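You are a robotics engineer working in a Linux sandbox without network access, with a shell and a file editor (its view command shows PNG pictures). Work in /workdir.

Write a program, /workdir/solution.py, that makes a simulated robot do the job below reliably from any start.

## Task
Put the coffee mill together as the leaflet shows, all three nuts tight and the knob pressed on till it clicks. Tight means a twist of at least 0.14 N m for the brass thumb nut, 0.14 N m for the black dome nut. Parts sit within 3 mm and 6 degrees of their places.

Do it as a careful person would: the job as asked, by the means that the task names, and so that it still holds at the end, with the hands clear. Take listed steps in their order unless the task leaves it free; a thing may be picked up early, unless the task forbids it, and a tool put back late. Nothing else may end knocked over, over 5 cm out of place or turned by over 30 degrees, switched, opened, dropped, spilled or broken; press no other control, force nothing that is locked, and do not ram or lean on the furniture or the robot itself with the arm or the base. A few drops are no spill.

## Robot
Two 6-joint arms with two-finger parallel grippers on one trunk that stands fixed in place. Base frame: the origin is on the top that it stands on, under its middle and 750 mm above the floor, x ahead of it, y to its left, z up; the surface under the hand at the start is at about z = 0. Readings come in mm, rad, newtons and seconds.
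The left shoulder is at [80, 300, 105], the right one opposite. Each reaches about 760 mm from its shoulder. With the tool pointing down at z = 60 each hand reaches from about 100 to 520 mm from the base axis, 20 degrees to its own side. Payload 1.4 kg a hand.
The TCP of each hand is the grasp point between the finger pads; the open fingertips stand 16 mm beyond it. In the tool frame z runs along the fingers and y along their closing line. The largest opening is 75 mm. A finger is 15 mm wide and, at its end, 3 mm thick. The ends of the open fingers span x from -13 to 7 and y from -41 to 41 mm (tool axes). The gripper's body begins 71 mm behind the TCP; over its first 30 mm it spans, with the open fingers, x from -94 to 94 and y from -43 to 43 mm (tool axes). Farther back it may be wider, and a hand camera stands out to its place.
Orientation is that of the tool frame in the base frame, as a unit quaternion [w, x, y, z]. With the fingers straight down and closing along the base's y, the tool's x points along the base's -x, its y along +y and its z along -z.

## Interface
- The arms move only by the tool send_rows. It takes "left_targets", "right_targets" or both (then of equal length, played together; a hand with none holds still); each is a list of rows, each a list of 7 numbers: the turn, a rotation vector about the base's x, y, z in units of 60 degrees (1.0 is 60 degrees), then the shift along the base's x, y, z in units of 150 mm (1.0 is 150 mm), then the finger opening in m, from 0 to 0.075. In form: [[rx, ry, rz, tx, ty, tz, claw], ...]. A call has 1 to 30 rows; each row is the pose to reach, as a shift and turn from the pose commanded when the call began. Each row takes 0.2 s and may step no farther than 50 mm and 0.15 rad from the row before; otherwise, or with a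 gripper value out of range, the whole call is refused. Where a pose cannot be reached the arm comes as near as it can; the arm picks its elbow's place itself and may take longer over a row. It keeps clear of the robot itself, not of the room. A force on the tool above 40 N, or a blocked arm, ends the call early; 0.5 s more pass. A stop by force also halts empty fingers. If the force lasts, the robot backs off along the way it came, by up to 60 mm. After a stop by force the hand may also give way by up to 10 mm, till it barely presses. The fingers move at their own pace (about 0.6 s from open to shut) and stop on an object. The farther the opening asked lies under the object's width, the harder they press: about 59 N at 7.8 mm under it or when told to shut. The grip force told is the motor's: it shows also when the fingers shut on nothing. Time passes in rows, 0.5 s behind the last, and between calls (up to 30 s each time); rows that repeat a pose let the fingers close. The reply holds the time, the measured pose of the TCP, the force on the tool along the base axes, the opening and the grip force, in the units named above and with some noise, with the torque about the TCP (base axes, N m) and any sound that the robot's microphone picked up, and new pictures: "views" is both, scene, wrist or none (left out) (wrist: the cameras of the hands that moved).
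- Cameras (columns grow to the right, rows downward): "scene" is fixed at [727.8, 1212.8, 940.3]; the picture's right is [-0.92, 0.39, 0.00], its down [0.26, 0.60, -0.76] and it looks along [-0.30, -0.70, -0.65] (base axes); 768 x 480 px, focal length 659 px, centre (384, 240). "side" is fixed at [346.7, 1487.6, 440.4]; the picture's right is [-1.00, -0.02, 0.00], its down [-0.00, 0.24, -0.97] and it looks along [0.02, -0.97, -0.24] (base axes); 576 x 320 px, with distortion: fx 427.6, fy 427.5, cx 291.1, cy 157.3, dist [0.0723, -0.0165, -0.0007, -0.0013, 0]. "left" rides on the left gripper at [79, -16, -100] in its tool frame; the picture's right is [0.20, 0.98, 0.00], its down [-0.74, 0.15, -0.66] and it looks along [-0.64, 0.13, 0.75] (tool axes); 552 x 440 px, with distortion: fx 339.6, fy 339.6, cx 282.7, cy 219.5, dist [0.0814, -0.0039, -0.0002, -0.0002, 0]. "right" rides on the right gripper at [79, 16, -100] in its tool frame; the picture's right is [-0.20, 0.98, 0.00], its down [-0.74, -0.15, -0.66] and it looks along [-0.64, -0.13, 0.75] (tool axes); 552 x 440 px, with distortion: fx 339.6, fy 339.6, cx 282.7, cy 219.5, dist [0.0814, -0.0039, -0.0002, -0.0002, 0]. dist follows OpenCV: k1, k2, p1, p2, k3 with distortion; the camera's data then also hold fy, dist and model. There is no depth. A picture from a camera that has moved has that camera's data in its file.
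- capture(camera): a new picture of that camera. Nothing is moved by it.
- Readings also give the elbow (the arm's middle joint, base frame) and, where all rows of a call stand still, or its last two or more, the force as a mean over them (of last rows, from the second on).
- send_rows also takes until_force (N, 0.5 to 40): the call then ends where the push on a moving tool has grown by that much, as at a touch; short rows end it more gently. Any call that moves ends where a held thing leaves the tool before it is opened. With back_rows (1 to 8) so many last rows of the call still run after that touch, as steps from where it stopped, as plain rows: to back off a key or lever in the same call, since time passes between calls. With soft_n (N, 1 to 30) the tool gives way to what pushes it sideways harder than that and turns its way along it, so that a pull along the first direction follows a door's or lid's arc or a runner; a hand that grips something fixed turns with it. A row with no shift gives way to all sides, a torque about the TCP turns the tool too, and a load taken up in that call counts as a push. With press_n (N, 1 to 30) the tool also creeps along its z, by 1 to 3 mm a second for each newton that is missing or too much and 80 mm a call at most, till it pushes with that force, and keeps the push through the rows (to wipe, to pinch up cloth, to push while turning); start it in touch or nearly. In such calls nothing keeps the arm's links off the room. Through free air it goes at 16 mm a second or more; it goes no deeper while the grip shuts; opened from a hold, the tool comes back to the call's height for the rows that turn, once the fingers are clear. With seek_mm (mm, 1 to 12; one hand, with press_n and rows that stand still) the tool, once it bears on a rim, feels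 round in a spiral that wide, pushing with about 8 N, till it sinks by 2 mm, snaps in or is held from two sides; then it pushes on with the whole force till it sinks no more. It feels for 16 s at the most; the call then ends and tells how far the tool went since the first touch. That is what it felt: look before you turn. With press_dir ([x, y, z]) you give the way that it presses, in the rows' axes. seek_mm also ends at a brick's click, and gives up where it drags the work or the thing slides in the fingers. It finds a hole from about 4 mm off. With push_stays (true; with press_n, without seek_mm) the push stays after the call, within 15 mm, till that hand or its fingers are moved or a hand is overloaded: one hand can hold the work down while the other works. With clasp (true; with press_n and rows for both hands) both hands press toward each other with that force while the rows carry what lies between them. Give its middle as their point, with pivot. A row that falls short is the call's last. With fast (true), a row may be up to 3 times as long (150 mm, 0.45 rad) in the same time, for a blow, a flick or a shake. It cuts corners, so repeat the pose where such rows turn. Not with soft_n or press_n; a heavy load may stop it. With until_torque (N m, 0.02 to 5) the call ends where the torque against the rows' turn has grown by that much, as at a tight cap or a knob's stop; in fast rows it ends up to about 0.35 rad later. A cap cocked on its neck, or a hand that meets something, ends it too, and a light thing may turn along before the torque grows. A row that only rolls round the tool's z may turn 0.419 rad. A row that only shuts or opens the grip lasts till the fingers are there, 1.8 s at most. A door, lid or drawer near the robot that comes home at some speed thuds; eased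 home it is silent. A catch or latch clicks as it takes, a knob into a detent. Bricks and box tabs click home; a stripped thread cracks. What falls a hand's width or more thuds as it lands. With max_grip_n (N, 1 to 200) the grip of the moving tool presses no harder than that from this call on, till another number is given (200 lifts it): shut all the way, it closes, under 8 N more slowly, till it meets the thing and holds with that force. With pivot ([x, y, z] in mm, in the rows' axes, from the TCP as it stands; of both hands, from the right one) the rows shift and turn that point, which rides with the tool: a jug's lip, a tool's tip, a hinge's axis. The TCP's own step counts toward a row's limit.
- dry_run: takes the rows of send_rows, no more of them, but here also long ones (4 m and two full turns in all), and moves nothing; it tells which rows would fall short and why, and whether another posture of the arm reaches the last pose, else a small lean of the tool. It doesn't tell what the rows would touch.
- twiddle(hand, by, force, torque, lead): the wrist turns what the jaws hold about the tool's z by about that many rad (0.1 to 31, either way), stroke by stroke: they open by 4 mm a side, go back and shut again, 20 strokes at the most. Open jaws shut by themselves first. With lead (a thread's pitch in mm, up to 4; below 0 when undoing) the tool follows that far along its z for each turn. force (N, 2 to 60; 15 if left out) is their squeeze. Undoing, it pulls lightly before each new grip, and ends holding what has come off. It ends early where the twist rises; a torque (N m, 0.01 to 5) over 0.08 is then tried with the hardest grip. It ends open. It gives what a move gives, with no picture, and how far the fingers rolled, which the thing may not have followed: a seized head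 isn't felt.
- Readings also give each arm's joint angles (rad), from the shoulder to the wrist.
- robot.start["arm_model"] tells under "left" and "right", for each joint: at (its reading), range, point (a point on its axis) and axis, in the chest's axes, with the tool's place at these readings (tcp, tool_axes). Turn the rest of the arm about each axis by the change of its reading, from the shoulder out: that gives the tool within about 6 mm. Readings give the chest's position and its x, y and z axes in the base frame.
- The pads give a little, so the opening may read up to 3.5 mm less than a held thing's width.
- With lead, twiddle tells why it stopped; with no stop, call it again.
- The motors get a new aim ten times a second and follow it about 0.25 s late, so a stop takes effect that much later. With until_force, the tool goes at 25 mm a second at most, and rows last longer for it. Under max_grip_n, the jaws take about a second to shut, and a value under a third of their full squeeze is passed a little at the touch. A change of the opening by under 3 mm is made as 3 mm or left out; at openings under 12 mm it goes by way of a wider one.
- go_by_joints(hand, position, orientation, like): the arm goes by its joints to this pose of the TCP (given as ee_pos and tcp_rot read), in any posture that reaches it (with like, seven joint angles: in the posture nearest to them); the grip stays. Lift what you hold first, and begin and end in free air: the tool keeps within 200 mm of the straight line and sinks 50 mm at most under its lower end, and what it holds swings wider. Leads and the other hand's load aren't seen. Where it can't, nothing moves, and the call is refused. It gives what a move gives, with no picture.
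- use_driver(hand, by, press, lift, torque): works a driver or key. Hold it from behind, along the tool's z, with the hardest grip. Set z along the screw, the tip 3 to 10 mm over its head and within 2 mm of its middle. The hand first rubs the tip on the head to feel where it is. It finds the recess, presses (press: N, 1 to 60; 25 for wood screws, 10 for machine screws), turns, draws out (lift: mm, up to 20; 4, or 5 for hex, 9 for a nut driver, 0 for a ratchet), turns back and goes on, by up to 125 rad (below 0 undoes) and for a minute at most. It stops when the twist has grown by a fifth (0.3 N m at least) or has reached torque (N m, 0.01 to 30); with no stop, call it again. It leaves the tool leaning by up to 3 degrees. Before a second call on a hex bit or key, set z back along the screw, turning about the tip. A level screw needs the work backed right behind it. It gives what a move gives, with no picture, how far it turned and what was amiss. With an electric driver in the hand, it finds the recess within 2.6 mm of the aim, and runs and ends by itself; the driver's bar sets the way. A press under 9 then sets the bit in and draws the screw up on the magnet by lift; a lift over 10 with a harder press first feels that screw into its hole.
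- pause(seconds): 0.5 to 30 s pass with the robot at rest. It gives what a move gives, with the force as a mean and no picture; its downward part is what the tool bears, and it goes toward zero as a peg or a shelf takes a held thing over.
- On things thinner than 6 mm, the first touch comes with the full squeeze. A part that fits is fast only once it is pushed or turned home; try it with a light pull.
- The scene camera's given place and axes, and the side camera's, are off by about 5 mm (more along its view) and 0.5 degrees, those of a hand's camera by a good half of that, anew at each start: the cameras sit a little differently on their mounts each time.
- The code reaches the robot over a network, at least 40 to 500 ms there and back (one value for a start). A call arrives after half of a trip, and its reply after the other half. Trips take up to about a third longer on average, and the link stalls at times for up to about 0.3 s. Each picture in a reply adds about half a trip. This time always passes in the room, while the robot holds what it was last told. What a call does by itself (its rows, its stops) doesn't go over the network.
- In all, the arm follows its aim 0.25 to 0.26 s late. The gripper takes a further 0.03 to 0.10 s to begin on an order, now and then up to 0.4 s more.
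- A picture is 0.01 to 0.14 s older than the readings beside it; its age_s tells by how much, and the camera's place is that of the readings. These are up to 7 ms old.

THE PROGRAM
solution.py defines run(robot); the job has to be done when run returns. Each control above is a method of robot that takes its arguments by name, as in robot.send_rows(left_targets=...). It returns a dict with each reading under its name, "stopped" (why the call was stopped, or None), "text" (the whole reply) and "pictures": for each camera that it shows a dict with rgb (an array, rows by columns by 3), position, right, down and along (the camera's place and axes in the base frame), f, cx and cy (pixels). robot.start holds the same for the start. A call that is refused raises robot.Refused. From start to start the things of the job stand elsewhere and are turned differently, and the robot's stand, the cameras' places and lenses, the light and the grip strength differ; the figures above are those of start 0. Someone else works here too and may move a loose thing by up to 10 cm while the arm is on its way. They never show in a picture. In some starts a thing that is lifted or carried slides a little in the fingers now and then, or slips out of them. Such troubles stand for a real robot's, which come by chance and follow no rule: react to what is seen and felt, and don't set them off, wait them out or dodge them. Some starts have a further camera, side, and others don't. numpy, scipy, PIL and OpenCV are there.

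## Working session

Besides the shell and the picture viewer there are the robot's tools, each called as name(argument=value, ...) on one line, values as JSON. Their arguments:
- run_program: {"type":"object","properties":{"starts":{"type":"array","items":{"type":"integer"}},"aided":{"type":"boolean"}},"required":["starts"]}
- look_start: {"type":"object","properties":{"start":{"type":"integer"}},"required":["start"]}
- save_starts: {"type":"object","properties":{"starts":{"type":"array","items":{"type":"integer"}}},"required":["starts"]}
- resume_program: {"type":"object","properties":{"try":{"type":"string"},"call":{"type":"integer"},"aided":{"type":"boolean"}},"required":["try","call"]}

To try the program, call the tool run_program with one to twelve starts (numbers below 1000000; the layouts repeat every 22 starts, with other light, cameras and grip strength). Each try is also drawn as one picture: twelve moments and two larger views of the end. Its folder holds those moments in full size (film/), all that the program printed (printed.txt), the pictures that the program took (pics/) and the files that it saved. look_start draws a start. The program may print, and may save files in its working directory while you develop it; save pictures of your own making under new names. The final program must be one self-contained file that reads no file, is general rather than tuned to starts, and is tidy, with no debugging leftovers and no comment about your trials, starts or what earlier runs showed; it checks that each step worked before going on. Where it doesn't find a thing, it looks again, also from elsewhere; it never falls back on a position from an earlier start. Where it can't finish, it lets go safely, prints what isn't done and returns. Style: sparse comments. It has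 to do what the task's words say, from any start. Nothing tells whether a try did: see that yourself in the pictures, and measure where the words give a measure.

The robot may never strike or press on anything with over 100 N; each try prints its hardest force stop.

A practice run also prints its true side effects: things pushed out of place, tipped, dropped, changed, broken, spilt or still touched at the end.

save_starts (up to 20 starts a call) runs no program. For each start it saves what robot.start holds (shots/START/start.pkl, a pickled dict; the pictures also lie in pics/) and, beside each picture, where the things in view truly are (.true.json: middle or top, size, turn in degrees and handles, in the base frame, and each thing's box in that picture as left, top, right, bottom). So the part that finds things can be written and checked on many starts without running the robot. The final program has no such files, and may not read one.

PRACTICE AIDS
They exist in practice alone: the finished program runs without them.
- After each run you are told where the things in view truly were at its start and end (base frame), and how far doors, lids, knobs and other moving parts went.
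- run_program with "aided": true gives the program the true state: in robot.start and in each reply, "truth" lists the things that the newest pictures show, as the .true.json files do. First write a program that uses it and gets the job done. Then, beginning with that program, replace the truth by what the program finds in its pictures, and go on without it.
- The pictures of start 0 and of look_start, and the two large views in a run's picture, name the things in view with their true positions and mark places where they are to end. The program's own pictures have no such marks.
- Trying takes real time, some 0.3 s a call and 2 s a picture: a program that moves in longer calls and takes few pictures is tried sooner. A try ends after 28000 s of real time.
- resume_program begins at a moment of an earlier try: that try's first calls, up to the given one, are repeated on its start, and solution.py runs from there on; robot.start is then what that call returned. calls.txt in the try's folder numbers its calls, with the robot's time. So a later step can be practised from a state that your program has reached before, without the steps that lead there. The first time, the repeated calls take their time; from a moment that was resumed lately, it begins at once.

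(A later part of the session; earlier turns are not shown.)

View /workdir/view/a.png

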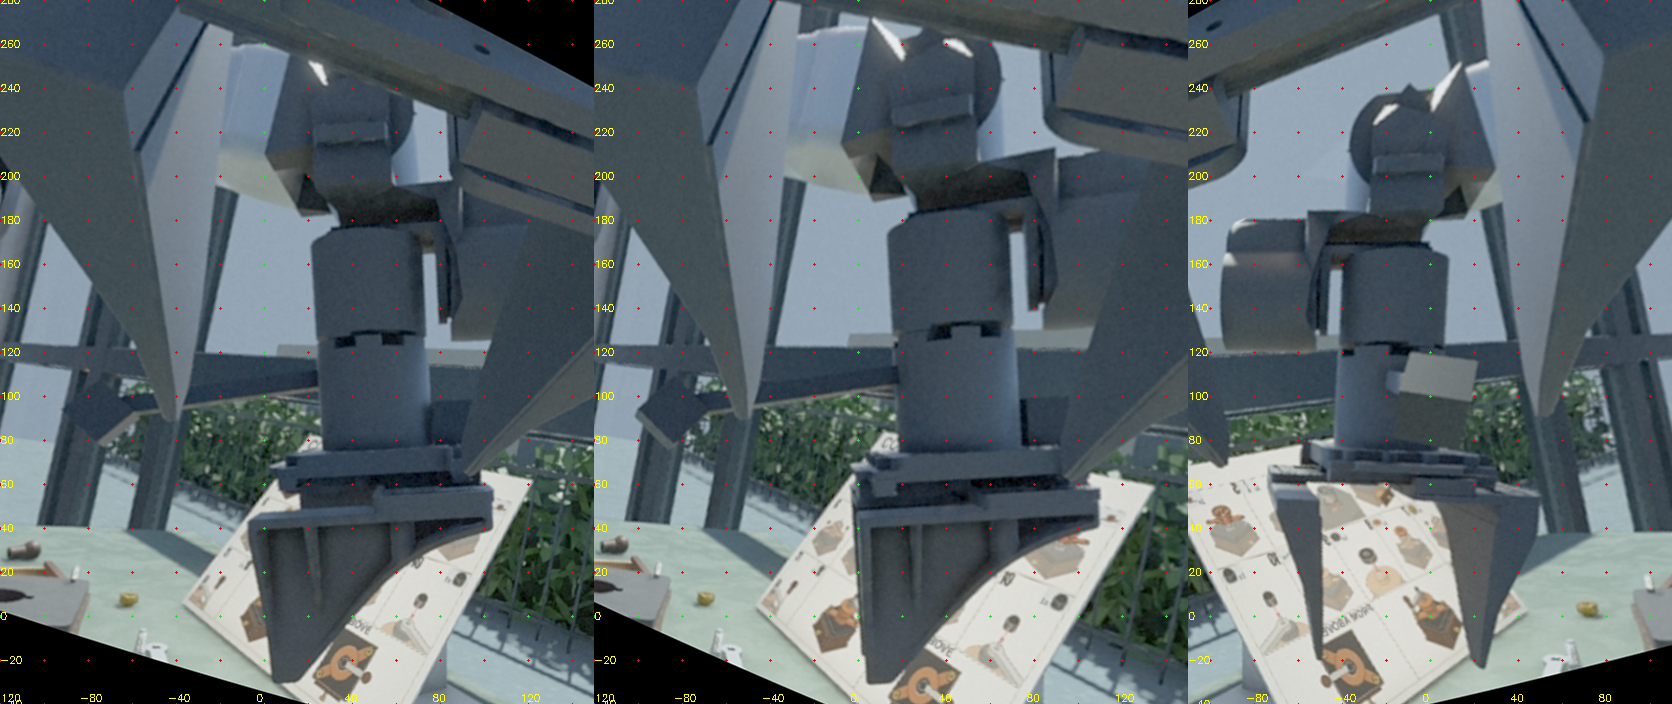

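```bash
cd /workdir; ls -la . dev src runs; wc -l src/*.py dev/*.py
```

```text
.:
total 44
drwxr-xr-x  9 agent agent 4096 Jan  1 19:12 .
drwxr-xr-x 22 root  root  4096 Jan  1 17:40 ..
drwxr-xr-x  3 agent agent 4096 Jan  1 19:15 dev
drwxr-xr-x  2 agent agent 4096 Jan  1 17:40 pics
drwxr-xr-x  9 agent agent 4096 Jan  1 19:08 runs
drwxr-xr-x 42 agent agent 4096 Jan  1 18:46 shots
-rw-r--r--  1 agent agent 1432 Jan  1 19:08 solution.py
drwxr-xr-x  2 agent agent 4096 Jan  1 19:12 src
drwxr-xr-x  3 agent agent 4096 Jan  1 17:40 start0
drwxr-xr-x  2 agent agent 4096 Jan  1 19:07 view

dev:
total 92
drwxr-xr-x 3 agent agent 4096 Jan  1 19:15 .
drwxr-xr-x 9 agent agent 4096 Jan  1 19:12 ..
-rw-r--r-- 1 agent agent 4573 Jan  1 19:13 S.py
drwxr-xr-x 2 agent agent 4096 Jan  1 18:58 __pycache__
-rw-r--r-- 1 agent agent  250 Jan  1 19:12 build.py
-rw-r--r-- 1 agent agent  663 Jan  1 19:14 f1.py
-rw-r--r-- 1 agent agent 1897 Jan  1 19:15 f2.py
-rw-r--r-- 1 agent agent 1875 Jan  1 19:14 k1.py
-rw-r--r-- 1 agent agent  951 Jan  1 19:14 k2.py
-rw-r--r-- 1 agent agent 1181 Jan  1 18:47 kin0.py
-rw-r--r-- 1 agent agent 1650 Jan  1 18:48 layouts.py
-rw-r--r-- 1 agent agent 6600 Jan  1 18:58 lib0.py
-rw-r--r-- 1 agent agent  696 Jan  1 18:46 lst.py
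-rw-r--r-- 1 agent agent  654 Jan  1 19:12 m1.py
-rw-r--r-- 1 agent agent 2714 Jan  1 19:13 m2.pkl
-rw-r--r-- 1 agent agent 1675 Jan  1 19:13 m2.py
-rw-r--r-- 1 agent agent 7948 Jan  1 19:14 m3.pkl
-rw-r--r-- 1 agent agent 1294 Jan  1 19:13 m3.py
-rw-r--r-- 1 agent agent  759 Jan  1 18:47 mont.py
-rw-r--r-- 1 agent agent  694 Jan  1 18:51 t_ik.py

runs:
total 36
drwxr-xr-x 9 agent agent 4096 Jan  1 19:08 .
drwxr-xr-x 9 agent agent 4096 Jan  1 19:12 ..
drwxr-xr-x 3 agent agent 4096 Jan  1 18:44 002_start1
drwxr-xr-x 4 agent agent 4096 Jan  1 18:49 004_start4
drwxr-xr-x 4 agent agent 4096 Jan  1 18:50 005_start4
drwxr-xr-x 4 agent agent 4096 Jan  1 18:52 006_start7
drwxr-xr-x 4 agent agent 4096 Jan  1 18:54 007_start7
drwxr-xr-x 4 agent agent 4096 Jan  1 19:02 008_start11
drwxr-xr-x 4 agent agent 4096 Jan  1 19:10 009_start11

src:
total 28
drwxr-xr-x 2 agent agent 4096 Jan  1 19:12 .
drwxr-xr-x 9 agent agent 4096 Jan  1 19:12 ..
-rw-r--r-- 1 agent agent 2754 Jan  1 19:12 10_geom.py
-rw-r--r-- 1 agent agent 6691 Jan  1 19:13 20_solids.py
-rw-r--r-- 1 agent agent 7486 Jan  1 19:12 30_vision.py
  127 src/10_geom.py
  145 src/20_solids.py
  148 src/30_vision.py
   67 dev/S.py
    5 dev/build.py
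   13 dev/f1.py
   27 dev/f2.py
   28 dev/k1.py
   15 dev/k2.py
   22 dev/kin0.py
   26 dev/layouts.py
  129 dev/lib0.py
   10 dev/lst.py
    9 dev/m1.py
   23 dev/m2.py
   20 dev/m3.py
   14 dev/mont.py
   15 dev/t_ik.py
  843 total
```

```bash
cd /workdir; cat src/10_geom.py src/20_solids.py src/30_vision.py
```

```text
"""Assemble the coffee mill: find the parts by their outlines, then fit them in the leaflet's order."""
import itertools
import math

import cv2
import numpy as np
from scipy import ndimage
from scipy.spatial import ConvexHull
from scipy.spatial.transform import Rotation

# ---------------------------------------------------------------- geometry (mm, rad)

PI = math.pi
DEG = PI / 180
UP = np.array([0.0, 0.0, 1.0])


def vec(*v):
    return np.array(v, float)


def norm(v):
    return math.sqrt(np.dot(v, v))


def unit(v):
    return v / (np.linalg.norm(v, axis=-1, keepdims=True) + 1e-12)


def wrap(a, period=2 * PI):
    return (a + period / 2) % period - period / 2


def skew(v):
    return np.array([[0, -v[2], v[1]], [v[2], 0, -v[0]], [-v[1], v[0], 0.0]])


def rot(w):
    a = norm(w)
    if a < 1e-9:
        return np.eye(3) + skew(w)
    k = skew(np.asarray(w) / a)
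    return np.eye(3) + math.sin(a) * k + (1 - math.cos(a)) * k @ k


def rotvec(R):
    v = vec(R[2, 1] - R[1, 2], R[0, 2] - R[2, 0], R[1, 0] - R[0, 1]) / 2
    s, c = norm(v), (R[0, 0] + R[1, 1] + R[2, 2] - 1) / 2
    if c < -0.99:
        return Rotation.from_matrix(R[:3, :3]).as_rotvec()
    return v if s < 1e-9 else v * (math.atan2(s, c) / s)


def rx(a):
    c, s = math.cos(a), math.sin(a)
    return np.array([[1, 0, 0], [0, c, -s], [0, s, c]])


def ry(a):
    c, s = math.cos(a), math.sin(a)
    return np.array([[c, 0, s], [0, 1, 0], [-s, 0, c]])


def rz(a):
    c, s = math.cos(a), math.sin(a)
    return np.array([[c, -s, 0], [s, c, 0], [0, 0, 1]])


def pose(p=(0, 0, 0), R=None):
    T = np.eye(4)
    T[:3, 3] = p
    if R is not None:
        T[:3, :3] = R
    return T


def flat(x, y, yaw=0.0, z=0.0):
    return pose((x, y, z), rz(yaw))


def inv(T):
    return pose(-T[:3, :3].T @ T[:3, 3], T[:3, :3].T)


def apply(T, P):
    return np.asarray(P, float) @ T[:3, :3].T + T[:3, 3]


def shifted(T, d):
    return pose(T[:3, 3] + d, T[:3, :3])


def turned(T, w, about):
    R = rot(w)
    return pose(about + R @ (T[:3, 3] - about), R @ T[:3, :3])


def step(T, d):
    """T moved by the twist d = (shift, turn), given in its own axes."""
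    return T @ pose(d[:3], rot(d[3:]))


def twist(A, B):
    """The twist that takes pose A to pose B."""
    R = A[:3, :3].T
    return np.concatenate([R @ (B[:3, 3] - A[:3, 3]), rotvec(R @ B[:3, :3])])


def adjoint(T):
    A = np.zeros((6, 6))
    A[:3, :3] = A[3:, 3:] = T[:3, :3]
    A[:3, 3:] = skew(T[:3, 3]) @ T[:3, :3]
    return A


def yaw_of(T):
    return math.atan2(T[1, 0] - T[0, 1], T[0, 0] + T[1, 1])


def tilt_of(T):
    return math.acos(min(1.0, max(-1.0, T[2, 2])))


def spread(mm, deg):
    return np.diag(np.concatenate([np.broadcast_to(mm, 3), np.broadcast_to(deg, 3) * DEG]) ** 2)


# ---------------------------------------------------------------- solids

def polygon_distance(poly, Q):
    d2, inside = np.full(len(Q), np.inf), np.zeros(len(Q), bool)
    for a, b in zip(poly, np.roll(poly, -1, 0)):
        e, w = b - a, Q - a
        t = np.clip(w @ e / (e @ e + 1e-12), 0, 1)
        d2 = np.minimum(d2, (w[:, 0] - t * e[0]) ** 2 + (w[:, 1] - t * e[1]) ** 2)
        if e[1]:
            inside ^= ((a[1] > Q[:, 1]) != (b[1] > Q[:, 1])) & (w[:, 0] < w[:, 1] * e[0] / e[1])
    return np.sqrt(d2) * np.where(inside, -1, 1)


def circle(r, n=24, x=0.0, y=0.0, phase=0.0):
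    a = phase + np.arange(n) * 2 * PI / n
    return np.stack([x + r * np.cos(a), y + r * np.sin(a)], 1)


def rounded(hx, hy, r, n=4):
    return np.array([(sx * (hx - r) + r * math.cos(a), sy * (hy - r) + r * math.sin(a))
                     for k, (sx, sy) in enumerate([(1, 1), (-1, 1), (-1, -1), (1, -1)])
                     for a in np.linspace(k * PI / 2, (k + 1) * PI / 2, n + 1)])


class Piece:
    """A stack of rings: a prism or a turned form, added to a solid or cut from it."""

    def __init__(self, rings, distance, cut, frame):
        self.rings, self.local_distance, self.cut = rings, distance, cut
        self.frame = np.eye(4) if frame is None else frame

    def distance(self, P):
        return self.local_distance(apply(inv(self.frame), P))

    def edges(self):
        """Rows of: start, end and the normals of the two faces that meet there."""
        A = self.rings
        B = np.roll(A, -1, 1)
        N = unit(np.cross(B[:-1] - A[1:], B[1:] - A[:-1]))
        cap = np.broadcast_to(UP, (1,) + N.shape[1:])
        around = np.stack([A, B, np.concatenate([-cap, N]), np.concatenate([N, cap])], 2)
        along = np.stack([A[:-1], A[1:], np.roll(N, 1, 1), N], 2)
        E = np.concatenate([around.reshape(-1, 4, 3), along.reshape(-1, 4, 3)]) @ self.frame[:3, :3].T
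        E[:, :2] += self.frame[:3, 3]
        return E


def prism(poly, z0, z1, cut=False, frame=None):
    poly = np.asarray(poly, float)

    def distance(P):
        a, b = polygon_distance(poly, P[:, :2]), np.maximum(z0 - P[:, 2], P[:, 2] - z1)
        return np.minimum(np.maximum(a, b), 0) + np.hypot(np.maximum(a, 0), np.maximum(b, 0))
    return Piece(np.array([np.c_[poly, np.full(len(poly), z)] for z in (z0, z1)]), distance, cut, frame)


def box(x0, x1, y0, y1, z0, z1, cut=False, frame=None):
    return prism([(x0, y0), (x1, y0), (x1, y1), (x0, y1)], z0, z1, cut, frame)


def lathe(profile, cut=False, frame=None, n=40):
    profile = np.asarray(profile, float)
    section = np.vstack([profile, profile[::-1] * [-1, 1]])
    rings = np.array([np.c_[circle(r, n), np.full(n, z)] for r, z in profile])
    return Piece(rings, lambda P: polygon_distance(section, np.c_[np.hypot(P[:, 0], P[:, 1]), P[:, 2]]), cut, frame)


def rod(r, z0, z1, cut=False, frame=None, n=24):
    return lathe([(r, z0), (r, z1)], cut, frame, n)


class Solid:
    """Pieces combined in order, with points along its edges and a table of distances to it."""

    def __init__(self, pieces, spacing=1.2, cell=1.0, turns=1):
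        self.pieces, self.spacing, self.cell, self.turns = pieces, spacing, cell, turns
        corners = np.vstack([apply(p.frame, p.rings.reshape(-1, 3)) for p in pieces if not p.cut])
        self.lo, self.hi = corners.min(0), corners.max(0)
        self.middle = (self.lo + self.hi) / 2
        self.radius = np.linalg.norm(corners - self.middle, axis=1).max()
        self.hull = corners[ConvexHull(corners).vertices]
        E = np.vstack([p.edges() for p in pieces])
        length = np.linalg.norm(E[:, 1] - E[:, 0], axis=1)
        count = np.ceil(length / spacing).astype(int)
        row = np.repeat(np.arange(len(E)), count)
        t = np.concatenate([(np.arange(n) + 0.5) / n for n in count if n])
        P = E[row, 0] + (E[row, 1] - E[row, 0]) * t[:, None]
        T, N1, N2 = unit(E[row, 1] - E[row, 0]), E[row, 2], E[row, 3]
        a, b = self.facing(P, T, N1), self.facing(P, T, N2)
        keep, N1, N2 = a * b != 0, N1 * a[:, None], N2 * b[:, None]
        self.source = row[keep], t[keep]
        self.P, self.T, self.N1, self.N2 = P[keep], T[keep], N1[keep], N2[keep]
        self.length = (length / np.maximum(count, 1))[row[keep]]
        self.sharp = np.sum(self.N1 * self.N2, 1) < math.cos(38 * DEG)
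        self.table = None

    def exact(self, P):
        d = np.full(len(P), np.inf)
        for p in self.pieces:
            d = np.maximum(d, -p.distance(P)) if p.cut else np.minimum(d, p.distance(P))
        return d

    def facing(self, P, T, N):
        """+1 or -1 where a face with normal N or -N ends at the edge point, else 0."""
        S = np.cross(T, N)
        return np.sign(sum(k * (self.exact(P + 0.6 * s * S - 0.2 * k * N) < 0) for s in (1, -1) for k in (1, -1)))

    def distance(self, P):
        if self.table is None:
            self.origin = self.lo - 6
            axes = [np.arange(a, b + 6 + self.cell, self.cell) for a, b in zip(self.origin, self.hi)]
            grid = np.stack(np.meshgrid(*axes, indexing="ij"), -1)
            self.table = self.exact(grid.reshape(-1, 3)).reshape(grid.shape[:3]).astype(np.float32)
        at = (P - self.origin) / self.cell
        near = np.clip(at, 0, np.array(self.table.shape) - 1)
        d = ndimage.map_coordinates(self.table, near.T, order=1)
        return np.where(d > 0, np.hypot(d, np.linalg.norm(at - near, axis=1) * self.cell), d)

    def hides(self, P, eye, grow=-0.3):
        """Which of the points P are hidden from the eye by this solid (all in its own axes)."""
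        way = eye - P
        far = np.linalg.norm(way, axis=1)
        way = way / far[:, None]
        with np.errstate(divide="ignore", invalid="ignore"):
            a, b = (self.lo - 1 - max(grow, 0) - P) / way, (self.hi + 1 + max(grow, 0) - P) / way
        s = np.maximum(np.minimum(a, b).max(1), 0.0)
        end = np.minimum(np.maximum(a, b).min(1), far)
        hidden, live = np.zeros(len(P), bool), np.flatnonzero(s < end)
        while len(live):
            d = self.distance(P[live] + way[live] * s[live, None]) - grow
            hidden[live[d < 0]] = True
            s[live] += np.maximum(d, self.cell * 0.8)
            live = live[(d >= 0) & (s[live] < end[live])]
        return hidden

    def outline(self, eye):
        """Indices of the edge points that show from the eye, and whether each bounds a face."""
        way = unit(eye - self.P)
        a, b = np.sum(way * self.N1, 1), np.sum(way * self.N2, 1)
        rim = (a > 0) != (b > 0)
        k = np.flatnonzero(rim | (self.sharp & (a > 0) & (b > 0)))
        k = k[~self.hides(self.P[k], eye)]
        return k, rim[k]


# ---------------------------------------------------------------- pictures

class Picture:
    def __init__(self, data):
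        self.rgb = np.ascontiguousarray(data["rgb"])
        self.size = self.rgb.shape[1::-1]
        self.focal = vec(data["f"], data.get("fy", data["f"]))
        self.centre = vec(data["cx"], data["cy"])
        self.dist = np.array(data.get("dist", np.zeros(5)), float)
        u, _, v = np.linalg.svd(np.array([data["right"], data["down"], data["along"]], float).T)
        self.given = pose(data["position"], u @ v)
        self.tone = cv2.GaussianBlur(np.log(self.rgb.astype(np.float32) + 24), (0, 0), 0.6)
        self.maps = {}

    def project(self, P):
        x = P[..., :2] / np.maximum(P[..., 2:], 1.0)
        r2 = np.minimum(np.sum(x * x, -1, keepdims=True), 2.0)
        return x * (1 + r2 * (self.dist[0] + r2 * self.dist[1])) * self.focal + self.centre

    def rays(self, uv):
        x = y = (np.asarray(uv, float) - self.centre) / self.focal
        for _ in range(4):
            r2 = np.sum(x * x, -1, keepdims=True)
            x = y / (1 + r2 * (self.dist[0] + r2 * self.dist[1]))
        return unit(np.concatenate([x, np.ones_like(x[..., :1])], -1))

    def within(self, uv, margin=3):
        return np.all((uv > margin) & (uv < np.array(self.size) - 1 - margin), -1)

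    def sample(self, image, uv):
        grid = uv.reshape(len(uv), -1, 2).astype(np.float32)
        out = cv2.remap(image, grid, None, cv2.INTER_LINEAR, borderMode=cv2.BORDER_REPLICATE)
        return out.reshape(uv.shape[:-1] + image.shape[2:])

    def edge_maps(self, slack):
        """For each of 12 directions, how near each pixel is to an edge of that direction."""
        if 0 not in self.maps:
            gx, gy = (cv2.Sobel(self.tone, -1, i, 1 - i, scale=1 / 8) for i in (1, 0))
            xx, yy, xy = (cv2.GaussianBlur((a * b).mean(2), (0, 0), 0.6) for a, b in ((gx, gx), (gy, gy), (gx, gy)))
            power, angle = np.hypot(xx - yy, 2 * xy), 0.5 * np.arctan2(2 * xy, xx - yy)
            crest = np.minimum(power / (cv2.dilate(power, np.ones((3, 3))) + 1e-9), 1)
            strength = power / (power + FAINT ** 2) * crest
            self.maps[0] = [(strength * np.exp(-(wrap(angle - k * PI / 12, PI) / 0.27) ** 2)).astype(np.float32)
                            for k in range(12)]
        if slack not in self.maps:
            disc = cv2.getStructuringElement(cv2.MORPH_ELLIPSE, (2 * slack + 1,) * 2)
            near = np.array([cv2.GaussianBlur(cv2.dilate(m, disc), (0, 0), 0.4 + 0.5 * slack) for m in self.maps[0]])
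            self.maps[slack] = near - 0.8 * near.mean(0)
        return self.maps[slack]


FAINT = 0.018


class Outline:
    """The visible edge points of a solid that lies at pose T in a picture's camera axes."""

    def __init__(self, pic, solid, T, screens=(), most=500):
        k, rim = solid.outline(inv(T)[:3, 3])
        self.pic, self.P, self.T = pic, solid.P[k], solid.T[k]
        uv, _, scale = self.place(T)
        weight = solid.length[k] * scale * np.where(rim, 1.0, 0.6)
        self.whole = weight.sum()
        C = apply(T, self.P)
        keep = np.flatnonzero(pic.within(uv) & (C[:, 2] > 20) & (scale > 0.15 * pic.focal[0] / C[:, 2]))
        for other, at, grow in screens:
            back = inv(at)
            keep = keep[~other.hides(apply(back, C[keep]), back[:3, 3], grow)]
        skip = max(1, -(-len(keep) // most))
        keep = keep[::skip]
        self.index, self.P, self.T, self.weight = k[keep], self.P[keep], self.T[keep], weight[keep] * skip
        self.shown = self.weight.sum()

    def place(self, T):
        C = apply(T, self.P)
        uv = self.pic.project(C)
        along = (self.pic.project(C + 0.1 * self.T @ T[:3, :3].T) - uv) * 10
        return uv, unit(along)[:, ::-1] * [1, -1], np.linalg.norm(along, axis=1)

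    def slide(self, T, reach, slack):
        """How well the outline meets edges for every shift of up to `reach` pixels."""
        uv, normal, _ = self.place(T)
        maps = self.pic.edge_maps(slack)
        bins = np.round(np.arctan2(normal[:, 1], normal[:, 0]) * 12 / PI).astype(int) % 12
        n, (w, h) = 2 * reach + 1, self.pic.size
        score = np.zeros((n, n), np.float32)
        for (u, v), b, weight in zip(np.round(uv).astype(int) - reach, bins, self.weight):
            u0, v0, u1, v1 = max(u, 0), max(v, 0), min(u + n, w), min(v + n, h)
            if u1 > u0 and v1 > v0:
                score[v0 - v:v1 - v, u0 - u:u1 - u] += maps[b, v0:v1, u0:u1] * np.float32(weight)
        return score / max(self.shown, 1e-6)

    def edges_near(self, uv, normal, reach):
        """Offsets and strengths of the edges that cross each point's normal."""
        s = np.arange(-reach - 1, reach + 1.01, 0.5)
        side = normal[:, ::-1] * [1, -1]
        lines = [self.pic.sample(self.pic.tone, (uv + side * t)[:, None] + normal[:, None] * s[:, None])
                 for t in (-1.5, 0, 1.5)]
        line = sum(lines) / 3
        g = np.sqrt(np.mean((line[:, 2:] - line[:, :-2]) ** 2, 2))
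        askew = np.sqrt(np.mean((lines[2] - lines[0]) ** 2, 2))[:, 2:-2] / 3
        a, b, c = g[:, :-2], g[:, 1:-1], g[:, 2:]
        peak = (b >= a) & (b > c)
        offset = s[2:-2] + 0.25 * (a - c) / np.minimum(a - 2 * b + c, -1e-9) * peak
        return offset, peak * b ** 2 / (b ** 2 + FAINT ** 2) * np.exp(-(askew / (0.45 * b + 0.004)) ** 2)

    def equations(self, T, width):
        """Jacobian, offsets and weights of the points against their best edges."""
        uv, normal, _ = self.place(T)
        offset, strength = self.edges_near(uv, normal, math.ceil(2.5 * width))
        liking = strength * np.exp(-0.5 * (offset / width) ** 2)
        best = liking.argmax(1)[:, None]
        offset, liking = (np.take_along_axis(a, best, 1)[:, 0] for a in (offset, liking))
        C = apply(T, self.P)
        g = np.stack([np.sum((self.pic.project(C + 0.05 * a) - uv) * normal, 1) * 20 for a in T[:3, :3].T], 1)
        return np.hstack([g, np.cross(self.P, g)]), offset, liking


class Fit:
    """A solid's pose in camera axes, refined on the edges from a start pose under a prior."""

    def __init__(self, pic, solid, start, prior, cov, screens=(), widths=(4, 2.5, 1.5, 1.0)):
        self.T, self.score, self.shown, self.part, self.info = start, 0.0, 0.0, 0.0, np.zeros((6, 6))
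        stiff = np.linalg.inv(cov)
        for n, width in enumerate(widths):
            if n % 2 == 0:
                self.outline = line = Outline(pic, solid, self.T, screens)
                if len(line.P) < 6:
                    return
            for _ in range(3):
                J, offset, liking = line.equations(self.T, width)
                w = line.weight * liking / (liking + 0.15) / (12 * (0.4 * width) ** 2)
                self.info, pull = J.T @ (J * w[:, None]), J.T @ (w * offset)
                d = np.linalg.solve(self.info + stiff, pull + stiff @ twist(self.T, prior))
                self.T, self.pull = step(self.T, d), pull - self.info @ d
        self.score = float(line.weight @ liking / line.shown)
        self.shown, self.part = line.shown, min(1.0, line.shown / line.whole)
        d = twist(prior, self.T)
        self.surprise = float(d @ stiff @ d)


def peaks(score, count, apart=3):
    top = score >= cv2.dilate(score, np.ones((2 * apart + 1,) * 2))
    v, u = np.nonzero(top)
    order = np.argsort(-score[v, u])[:count]
    return [(score[v[i], u[i]], vec(u[i], v[i]) - len(score) // 2) for i in order]
```

```bash
cd /workdir; cat dev/lib0.py dev/S.py dev/build.py dev/mont.py
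```

```text
import numpy as np, time, pickle, builtins, cv2
from scipy.spatial.transform import Rotation as Ro
np.set_printoptions(precision=2,suppress=True,linewidth=200)
def rv(v): return Ro.from_rotvec(v).as_matrix()
def logr(R): return Ro.from_matrix(R).as_rotvec()
def qmat(q): return Ro.from_quat([q[1],q[2],q[3],q[0]]).as_matrix()
def matq(R):
    q=Ro.from_matrix(R).as_quat(); return [float(q[3]),float(q[0]),float(q[1]),float(q[2])]
DOWN=np.diag([-1.,1,-1])
def Rz(a): c,s=np.cos(a),np.sin(a); return np.array([[c,-s,0],[s,c,0],[0,0,1.]])
def Ry(a): c,s=np.cos(a),np.sin(a); return np.array([[c,0,s],[0,1.,0],[-s,0,c]])
def Rx(a): c,s=np.cos(a),np.sin(a); return np.array([[1.,0,0],[0,c,-s],[0,s,c]])
def tool(az,pitch=0,roll=0,lat=0): return Rz(az)@Ry(-pitch)@Rx(lat)@Rz(roll)@DOWN
SG={'left':1,'right':-1}
H=np.pi/2
def canon(h,j):
    s=SG[h]; return np.array([-s*j[0],j[1],j[3],j[4],s*(j[5]-H),s*j[6]])
def lims(h):
    lo=np.array([-3.019 if h=='left' else -2.583,-1.536,.035,-1.536,-1.536,-2.059]);hi=np.array([2.583 if h=='left' else 3.019,2.059,3.054,1.536,1.536,2.059]);return lo,hi
def fk(h,q,all=False):
    R=Rz(q[0]);p=np.array([60,300*SG[h],105.])+R@[20,0,0];P=[p]
    R=R@Ry(q[1]);p=p+R@[0,0,264.03];P.append(p)
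    R=R@Ry(q[2]-H);p=p+R@[244.98,0,60.03];P.append(p)
    R=R@Ry(q[3]-H);p=p+R@[0,0,-74.];P.append(p)
    R=R@Rx(q[4])@Rz(q[5]);p=p+R@[-44.,0,-166.3]
    return (p,R@DOWN,P) if all else (p,R@DOWN)
L1=264.03;L2=np.hypot(244.98,60.03);B2=np.arctan2(60.03,244.98)
def ik(h,p,R,margin=0.03):
    W=np.array(p)-R@[44,0,166.3]-[60,300*SG[h],105]
    az=np.arctan2(W[1],W[0]);M=Rz(-az)@R@DOWN
    ph=-np.arcsin(np.clip(M[1,2],-1,1));th=np.arctan2(M[0,2],M[2,2]);ps=np.arctan2(M[1,0],M[1,1])
    x=np.hypot(W[0],W[1])-20+74*np.sin(th);z=W[2]+74*np.cos(th);d=np.hypot(x,z)
    if d>L1+L2-.5 or d<60: return None
    q2=np.arctan2(x,z)-np.arccos((L1*L1+d*d-L2*L2)/(2*L1*d))
    q4=np.pi-np.arccos((L1*L1+L2*L2-d*d)/(2*L1*L2))+B2
    q=np.array([az,q2,q4,th+np.pi-q2-q4,ph,ps]);lo,hi=lims(h)
    return q if (q>lo+margin).all() and (q<hi-margin).all() else None
LOG=[]
def quiet():
    log=open('log.txt','w'); pr=builtins.print
    builtins.print=lambda *a,**k: pr(*a,**k,file=log,flush=True)
def dump(): pickle.dump(LOG,open('log.pkl','wb'))
class A:
    def __init__(s,robot,h):
        s.r=robot;s.h=h;s.last=robot.start;s.p,s.R=s.pose();s.g=min(.075,robot.start[h+'_width']/1000)
    def pose(s,r=None):
        r=r or s.last
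        return np.array(r[s.h+'_ee_pos']),qmat(r[s.h+'_tcp_rot'])
    def q(s): return canon(s.h,s.last[s.h+'_joint angles'])
    def show(s,tag=''):
        r=s.last;p,R=s.pose();h=s.h;qc=ik(h,s.p,s.R,-.1)
        LOG.append(dict(tag=tag,hand=h,r=r,p=s.p.copy(),R=s.R.copy(),g=s.g))
        print(len(LOG)-1,tag,'t%.1f'%r['time_s'],'p',p.round(1),'dp',(p-s.p).round(1),'dq',None if qc is None else ((s.q()-qc)*1000).round(0),'F',r[h+'_force'],'T',r[h+'_torque'],'w',r[h+'_width'],r[h+'_grip_force'],r['stopped'] or '')
    def rows(s,poses,tag='M',**k):
        rows=[[*map(float,logr(R@s.R.T)/np.radians(60)),*map(float,(p-s.p)/150),float(s.g)] for p,R in poses]
        s.last=s.r.send_rows(**{s.h+'_targets':rows},**k);s.p,s.R=poses[-1];s.show(tag)
        s.short=bool(s.last['stopped']) or 'out of reach' in s.last['text']
        if s.short:
            print('   SHORT',[l for l in s.last['text'].split('\n') if 'reach' in l or 'stop' in l]);s.p,s.R=s.pose()
        return s.last
    def move(s,p=None,R=None,g=None,step=30,astep=0.12,hold=0,**k):
        p=s.p if p is None else np.array(p,float);R=s.R if R is None else R
        if g is not None: s.g=g
        d=p-s.p;w=logr(R@s.R.T)
        n=int(max(1,np.ceil(np.linalg.norm(d)/step),np.ceil(np.linalg.norm(w)/astep)))
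        n=min(n,30-hold)
        return s.rows([(s.p+d*min(i,n)/n,rv(w*min(i,n)/n)@s.R) for i in range(1,n+1+hold)],**k)
    def jmove(s,qs,hold=1,**k):
        q=ik(s.h,s.p,s.R,-.1);path=[]
        for q1 in qs:
            n=1
            while True:
                ps=[fk(s.h,q+(q1-q)*i/n) for i in range(n+1)]
                if all(np.linalg.norm(a[0]-b[0])<42 and np.linalg.norm(logr(a[1]@b[1].T))<.135 for a,b in zip(ps,ps[1:])): break
                n+=1
            path+=ps[1:];q=q1
        path+=[path[-1]]*hold
        while len(path)>22:
            s.rows(path[:20]);path=path[20:]
            if s.short: return None
        return s.rows(path,**k)
    def snap(s,cam=None,tag='S'):
        c=s.r.capture(camera=cam or s.h);s.last={**s.last,**c};s.show(tag);return s.last
def truth(r,name): return [t for t in r['truth'] if t['name']==name]
def grip_pts():
    P=[]
    for z in np.linspace(-71,16,8):
        k=(16-z)/87
        for x in(-13-25*k,0,7+25*k):
            for y in(-41-10*k,-37,37,41+10*k): P.append([x,y,z])
    for z in(-71,-100):
        for x in np.linspace(-94,60,6):
            for y in(-60,-30,0,30,60):P.append([x,y,z])
    for x in(60,100):
        for y in(-35,0,35):P.append([x,y,-90])
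    return np.array(P)
GP=grip_pts()
def clear(h,q,things,m=15):
    p,R,J=fk(h,q,True);P=p+GP@R.T
    rad=np.zeros(len(P));
    ex=np.array([J[1]+(J[2]-J[1])*t for t in(0,.25,.5,.75,1)]+[J[3],(J[3]+p)/2]+[J[0]+(J[1]-J[0])*t for t in(.5,.75)])
    P=np.vstack([P,ex]);rad=np.r_[rad,[45]*len(ex)]
    if (P[:,2]-rad).min()<m: return False
    if np.hypot(P[:len(GP),0]-60,P[:len(GP),1]-300*SG[h]).min()<75: return False
    if (np.hypot(P[:,0],P[:,1])-rad).min()<70: return False
    for t in things:
        L=(P-t['centre'])@Rz(np.radians(t['yaw']));s=np.array(t['size'])/2
        if t['name']=='crank knob': s=np.array([25,25,15])
        if t['name']=='leaflet':
            d=np.maximum(np.abs(L[:,0])-s[0],np.maximum((-L[:,1]-s[1]+P[:,2]*.505)*.89,P[:,2]-265))
        else: d=np.linalg.norm(np.maximum(np.abs(L)-s,0),axis=1)
        if (d-rad).min()<m: return False
    return True
CAMP={'left':np.array([79,-16,-100.]),'right':np.array([79,16,-100.])}
def camR(h):
    s=SG[h];M=np.array([[.2*s,.98,0],[-.74,.15*s,-.66],[-.64,.13*s,.755]]).T
    u,_,v=np.linalg.svd(M);return u@v
def view_pose(h,c,R,d,v=120):
    ray=np.array([0,(v-219.5)/339.6,1]);ray/=np.linalg.norm(ray)
    return c-R@(CAMP[h]+camR(h)@ray*d)
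def safe_goto(a,q1,things,**k):
    q0=ik(a.h,a.p,a.R,-.1)
    ok=lambda u,v: all(clear(a.h,u+(v-u)*t,things,8) for t in np.linspace(0,1,25)[1:])
    if ok(q0,q1): return a.jmove([q1],**k)
    up=lambda q,t:q+(np.array([q[0],-.1,1.3,1.1,0,q[5]])-q)*t
    for t in(.2,.35,.5,.7,1):
        u,v=up(q0,t),up(q1,t)
        if ok(q0,u) and ok(u,v) and ok(v,q1): return a.jmove([u,v,q1],**k)
    print('no path');return None
import glob as _g,pickle,time,sys,os
for _f in sorted(_g.glob('/workdir/src/*.py')): exec(compile(open(_f).read(),_f,'exec'))
np.set_printoptions(precision=2,suppress=True,linewidth=200)
from mont import mont
def draw(pic,items,zoom=2,crop=None,gamma=.7,flip=True,label=None):
    im=(255*(pic.rgb[:,:,::-1]/255.)**gamma).astype('uint8');pts=[]
    for solid,T,*scr in items:
        o=Outline(pic,solid,T,scr[0] if scr else (),most=2000);pts.append(o.place(T)[0])
    P=np.vstack(pts) if pts else np.zeros((0,2))
    if crop is None: crop=(0,0,*pic.size)
    elif isinstance(crop,int):
        if not len(P): return np.zeros((50,50,3),'uint8')
        lo=np.maximum(P.min(0)-crop,0).astype(int);hi=(P.max(0)+crop).astype(int);crop=(*lo,*hi)
    im=im[crop[1]:crop[3],crop[0]:crop[2]]
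    if zoom>20: zoom=zoom/max(im.shape[:2])
    im=cv2.resize(im,None,fx=zoom,fy=zoom,interpolation=cv2.INTER_CUBIC)
    for k,p in enumerate(pts):
        for u,v in (p-crop[:2]+.5)*zoom-.5: cv2.circle(im,(int(round(u)),int(round(v))),0,[(0,0,255),(0,255,0),(255,0,255),(0,255,255),(255,255,0)][k%5],-1)
    im=im[::-1,::-1].copy() if flip else im
    if label: cv2.putText(im,str(label),(3,14),0,.5,(0,255,255),1)
    return im
def rectify(pic,T,o,a,b,ra,rb,s=4,grid=10,gamma=.7):
    A,B=np.meshgrid(np.arange(ra[0],ra[1],1/s),np.arange(rb[1],rb[0],-1/s))
    uv=pic.project(apply(T,vec(*o)+A[...,None]*vec(*a)+B[...,None]*vec(*b))).astype(np.float32)
    im=cv2.remap((255*(pic.rgb[:,:,::-1]/255.)**gamma).astype('uint8'),uv,None,cv2.INTER_CUBIC)
    for x in range(int(np.ceil(ra[0]/grid))*grid,int(ra[1]),grid):
        for y in range(int(np.ceil(rb[0]/grid))*grid,int(rb[1])+1,grid):
            cv2.drawMarker(im,(int((x-ra[0])*s),int((rb[1]-y)*s)),(0,0,255) if x and y else (0,255,0),0,3)
        if x%(2*grid)==0: cv2.putText(im,str(x),(int((x-ra[0])*s)-8,im.shape[0]-3),0,.33,(0,255,255))
    for y in range(int(np.ceil(rb[0]/grid))*grid,int(rb[1])+1,grid): cv2.putText(im,str(y),(0,int((rb[1]-y)*s)+3),0,.33,(0,255,255))
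    return im
def coarse(pic,solid,T,cov,screens=(),reach=45,n=4,rolls=(0,)):
    c=apply(T,solid.middle);uv=pic.project(c);c0=[]
    for a in rolls:
        T1=turned(T,unit(c)*a,c);o=Outline(pic,solid,T1,screens,200)
        for s,d in peaks(o.slide(T1,reach,2),n):
            c0.append((s,turned(T1,np.cross(unit(c),pic.rays(uv+d)),np.zeros(3))))
    c0.sort(key=lambda x:-x[0])
    return max((Fit(pic,solid,T1,T1,cov,screens) for s,T1 in c0[:n]),key=lambda f:f.score)
def boot(pic,solid,T,screens=(),n=30,mm=9,deg=3,seed=0,reach=60):
    rng=np.random.default_rng(seed);c=apply(T,solid.middle);uv=pic.project(c);c0=[]
    for k in range(n):
        T1=turned(T,rng.normal(size=3)*deg*DEG*(k>0),c);T1=shifted(T1,unit(c)*rng.normal()*mm*(k>0));o=Outline(pic,solid,T1,screens,200)
        if len(o.P)<6: continue
        for s,d in peaks(o.slide(T1,reach,3),2):
            c0.append((s,turned(T1,np.cross(unit(c),pic.rays(uv+d)),np.zeros(3))))
    c0.sort(key=lambda x:-x[0])
    return max((Fit(pic,solid,T1,T1,spread(8,5),screens,(6,4,2.5,1.5,1)) for s,T1 in c0[:6]),key=lambda f:f.score)
def dims_fit(make,D,free,views,cov,iters=4,widths=None,sd=2.):
    """views: dicts with pic,T,prior,screens. Refines D[free] and the poses together."""
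    for it in range(iters):
        width=widths[it] if widths else max(1,3*.6**it)
        sol=make(D);E0=np.vstack([p.edges() for p in sol.pieces_for(D)]) if hasattr(sol,'pieces_for') else np.vstack([p.edges() for p in sol.pieces])
        row,t=sol.source;pts=lambda E:E[row,0]+(E[row,1]-E[row,0])*t[:,None]
        dP=np.stack([(pts(np.vstack([p.edges() for p in make({**D,k:D[k]+.01},True)]))-pts(E0))/.01 for k in free],2)
        n=len(free);Hh=np.eye(n)/sd**2;b=np.zeros(n);keep=[]
        for v in views:
            c=v.get('cov',cov);f=Fit(v['pic'],sol,v['T'],v['prior'],c,v.get('screens',()),(width*1.5,width));v['T']=f.T;v['score']=f.score;v['fit']=f
            if f.shown==0: continue
            o=f.outline;J,off,lk=o.equations(f.T,width);w=o.weight*lk/(lk+.15)/(12*(.4*width)**2)
            K=np.einsum('ij,ijk->ik',J[:,:3],dP[o.index]);st=np.linalg.inv(c)
            A=np.linalg.inv(J.T@(J*w[:,None])+st);Bm=J.T@(K*w[:,None]);g=J.T@(w*off)+st@twist(f.T,v['prior'])
            Hh+=K.T@(K*w[:,None])-Bm.T@A@Bm;b+=K.T@(w*off)-Bm.T@A@g
        d=np.linalg.solve(Hh,b);s=np.sqrt(np.diag(np.linalg.inv(Hh)))
        for k,x in zip(free,d): D[k]+=x
    print(' '.join('%s=%.2f(%.2f)'%(k,D[k],x) for k,x in zip(free,s)));print('scores',np.array([v['score'] for v in views]))
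    return make(D)
import glob,sys
def source(extra=''):
    return ''.join(open(f).read() for f in sorted(glob.glob('/workdir/src/*.py')))+extra
if __name__=='__main__':
    open('/workdir/solution.py','w').write(source(''.join(open(f).read() for f in sys.argv[1:])))
import sys,cv2,numpy as np
def mont(files,out,cols=2,w=768,h=480,label=True):
    ims=[]
    for f in files:
        im=cv2.imread(f) if isinstance(f,str) else f
        s=min(w/im.shape[1],h/im.shape[0])
        im=cv2.resize(im,None,fx=s,fy=s,interpolation=cv2.INTER_AREA if s<1 else cv2.INTER_CUBIC)
        c=np.zeros((h,w,3),np.uint8); c[:im.shape[0],:im.shape[1]]=im[:h,:w]
        if label and isinstance(f,str): cv2.putText(c,f[-40:],(3,14),0,0.45,(0,255,255),1)
        ims.append(c)
    while len(ims)%cols: ims.append(np.zeros((h,w,3),np.uint8))
    cv2.imwrite(out,np.vstack([np.hstack(ims[i:i+cols]) for i in range(0,len(ims),cols)]))
if __name__=='__main__':
    mont(sys.argv[5:],sys.argv[1],int(sys.argv[2]),int(sys.argv[3]),int(sys.argv[4]))
```

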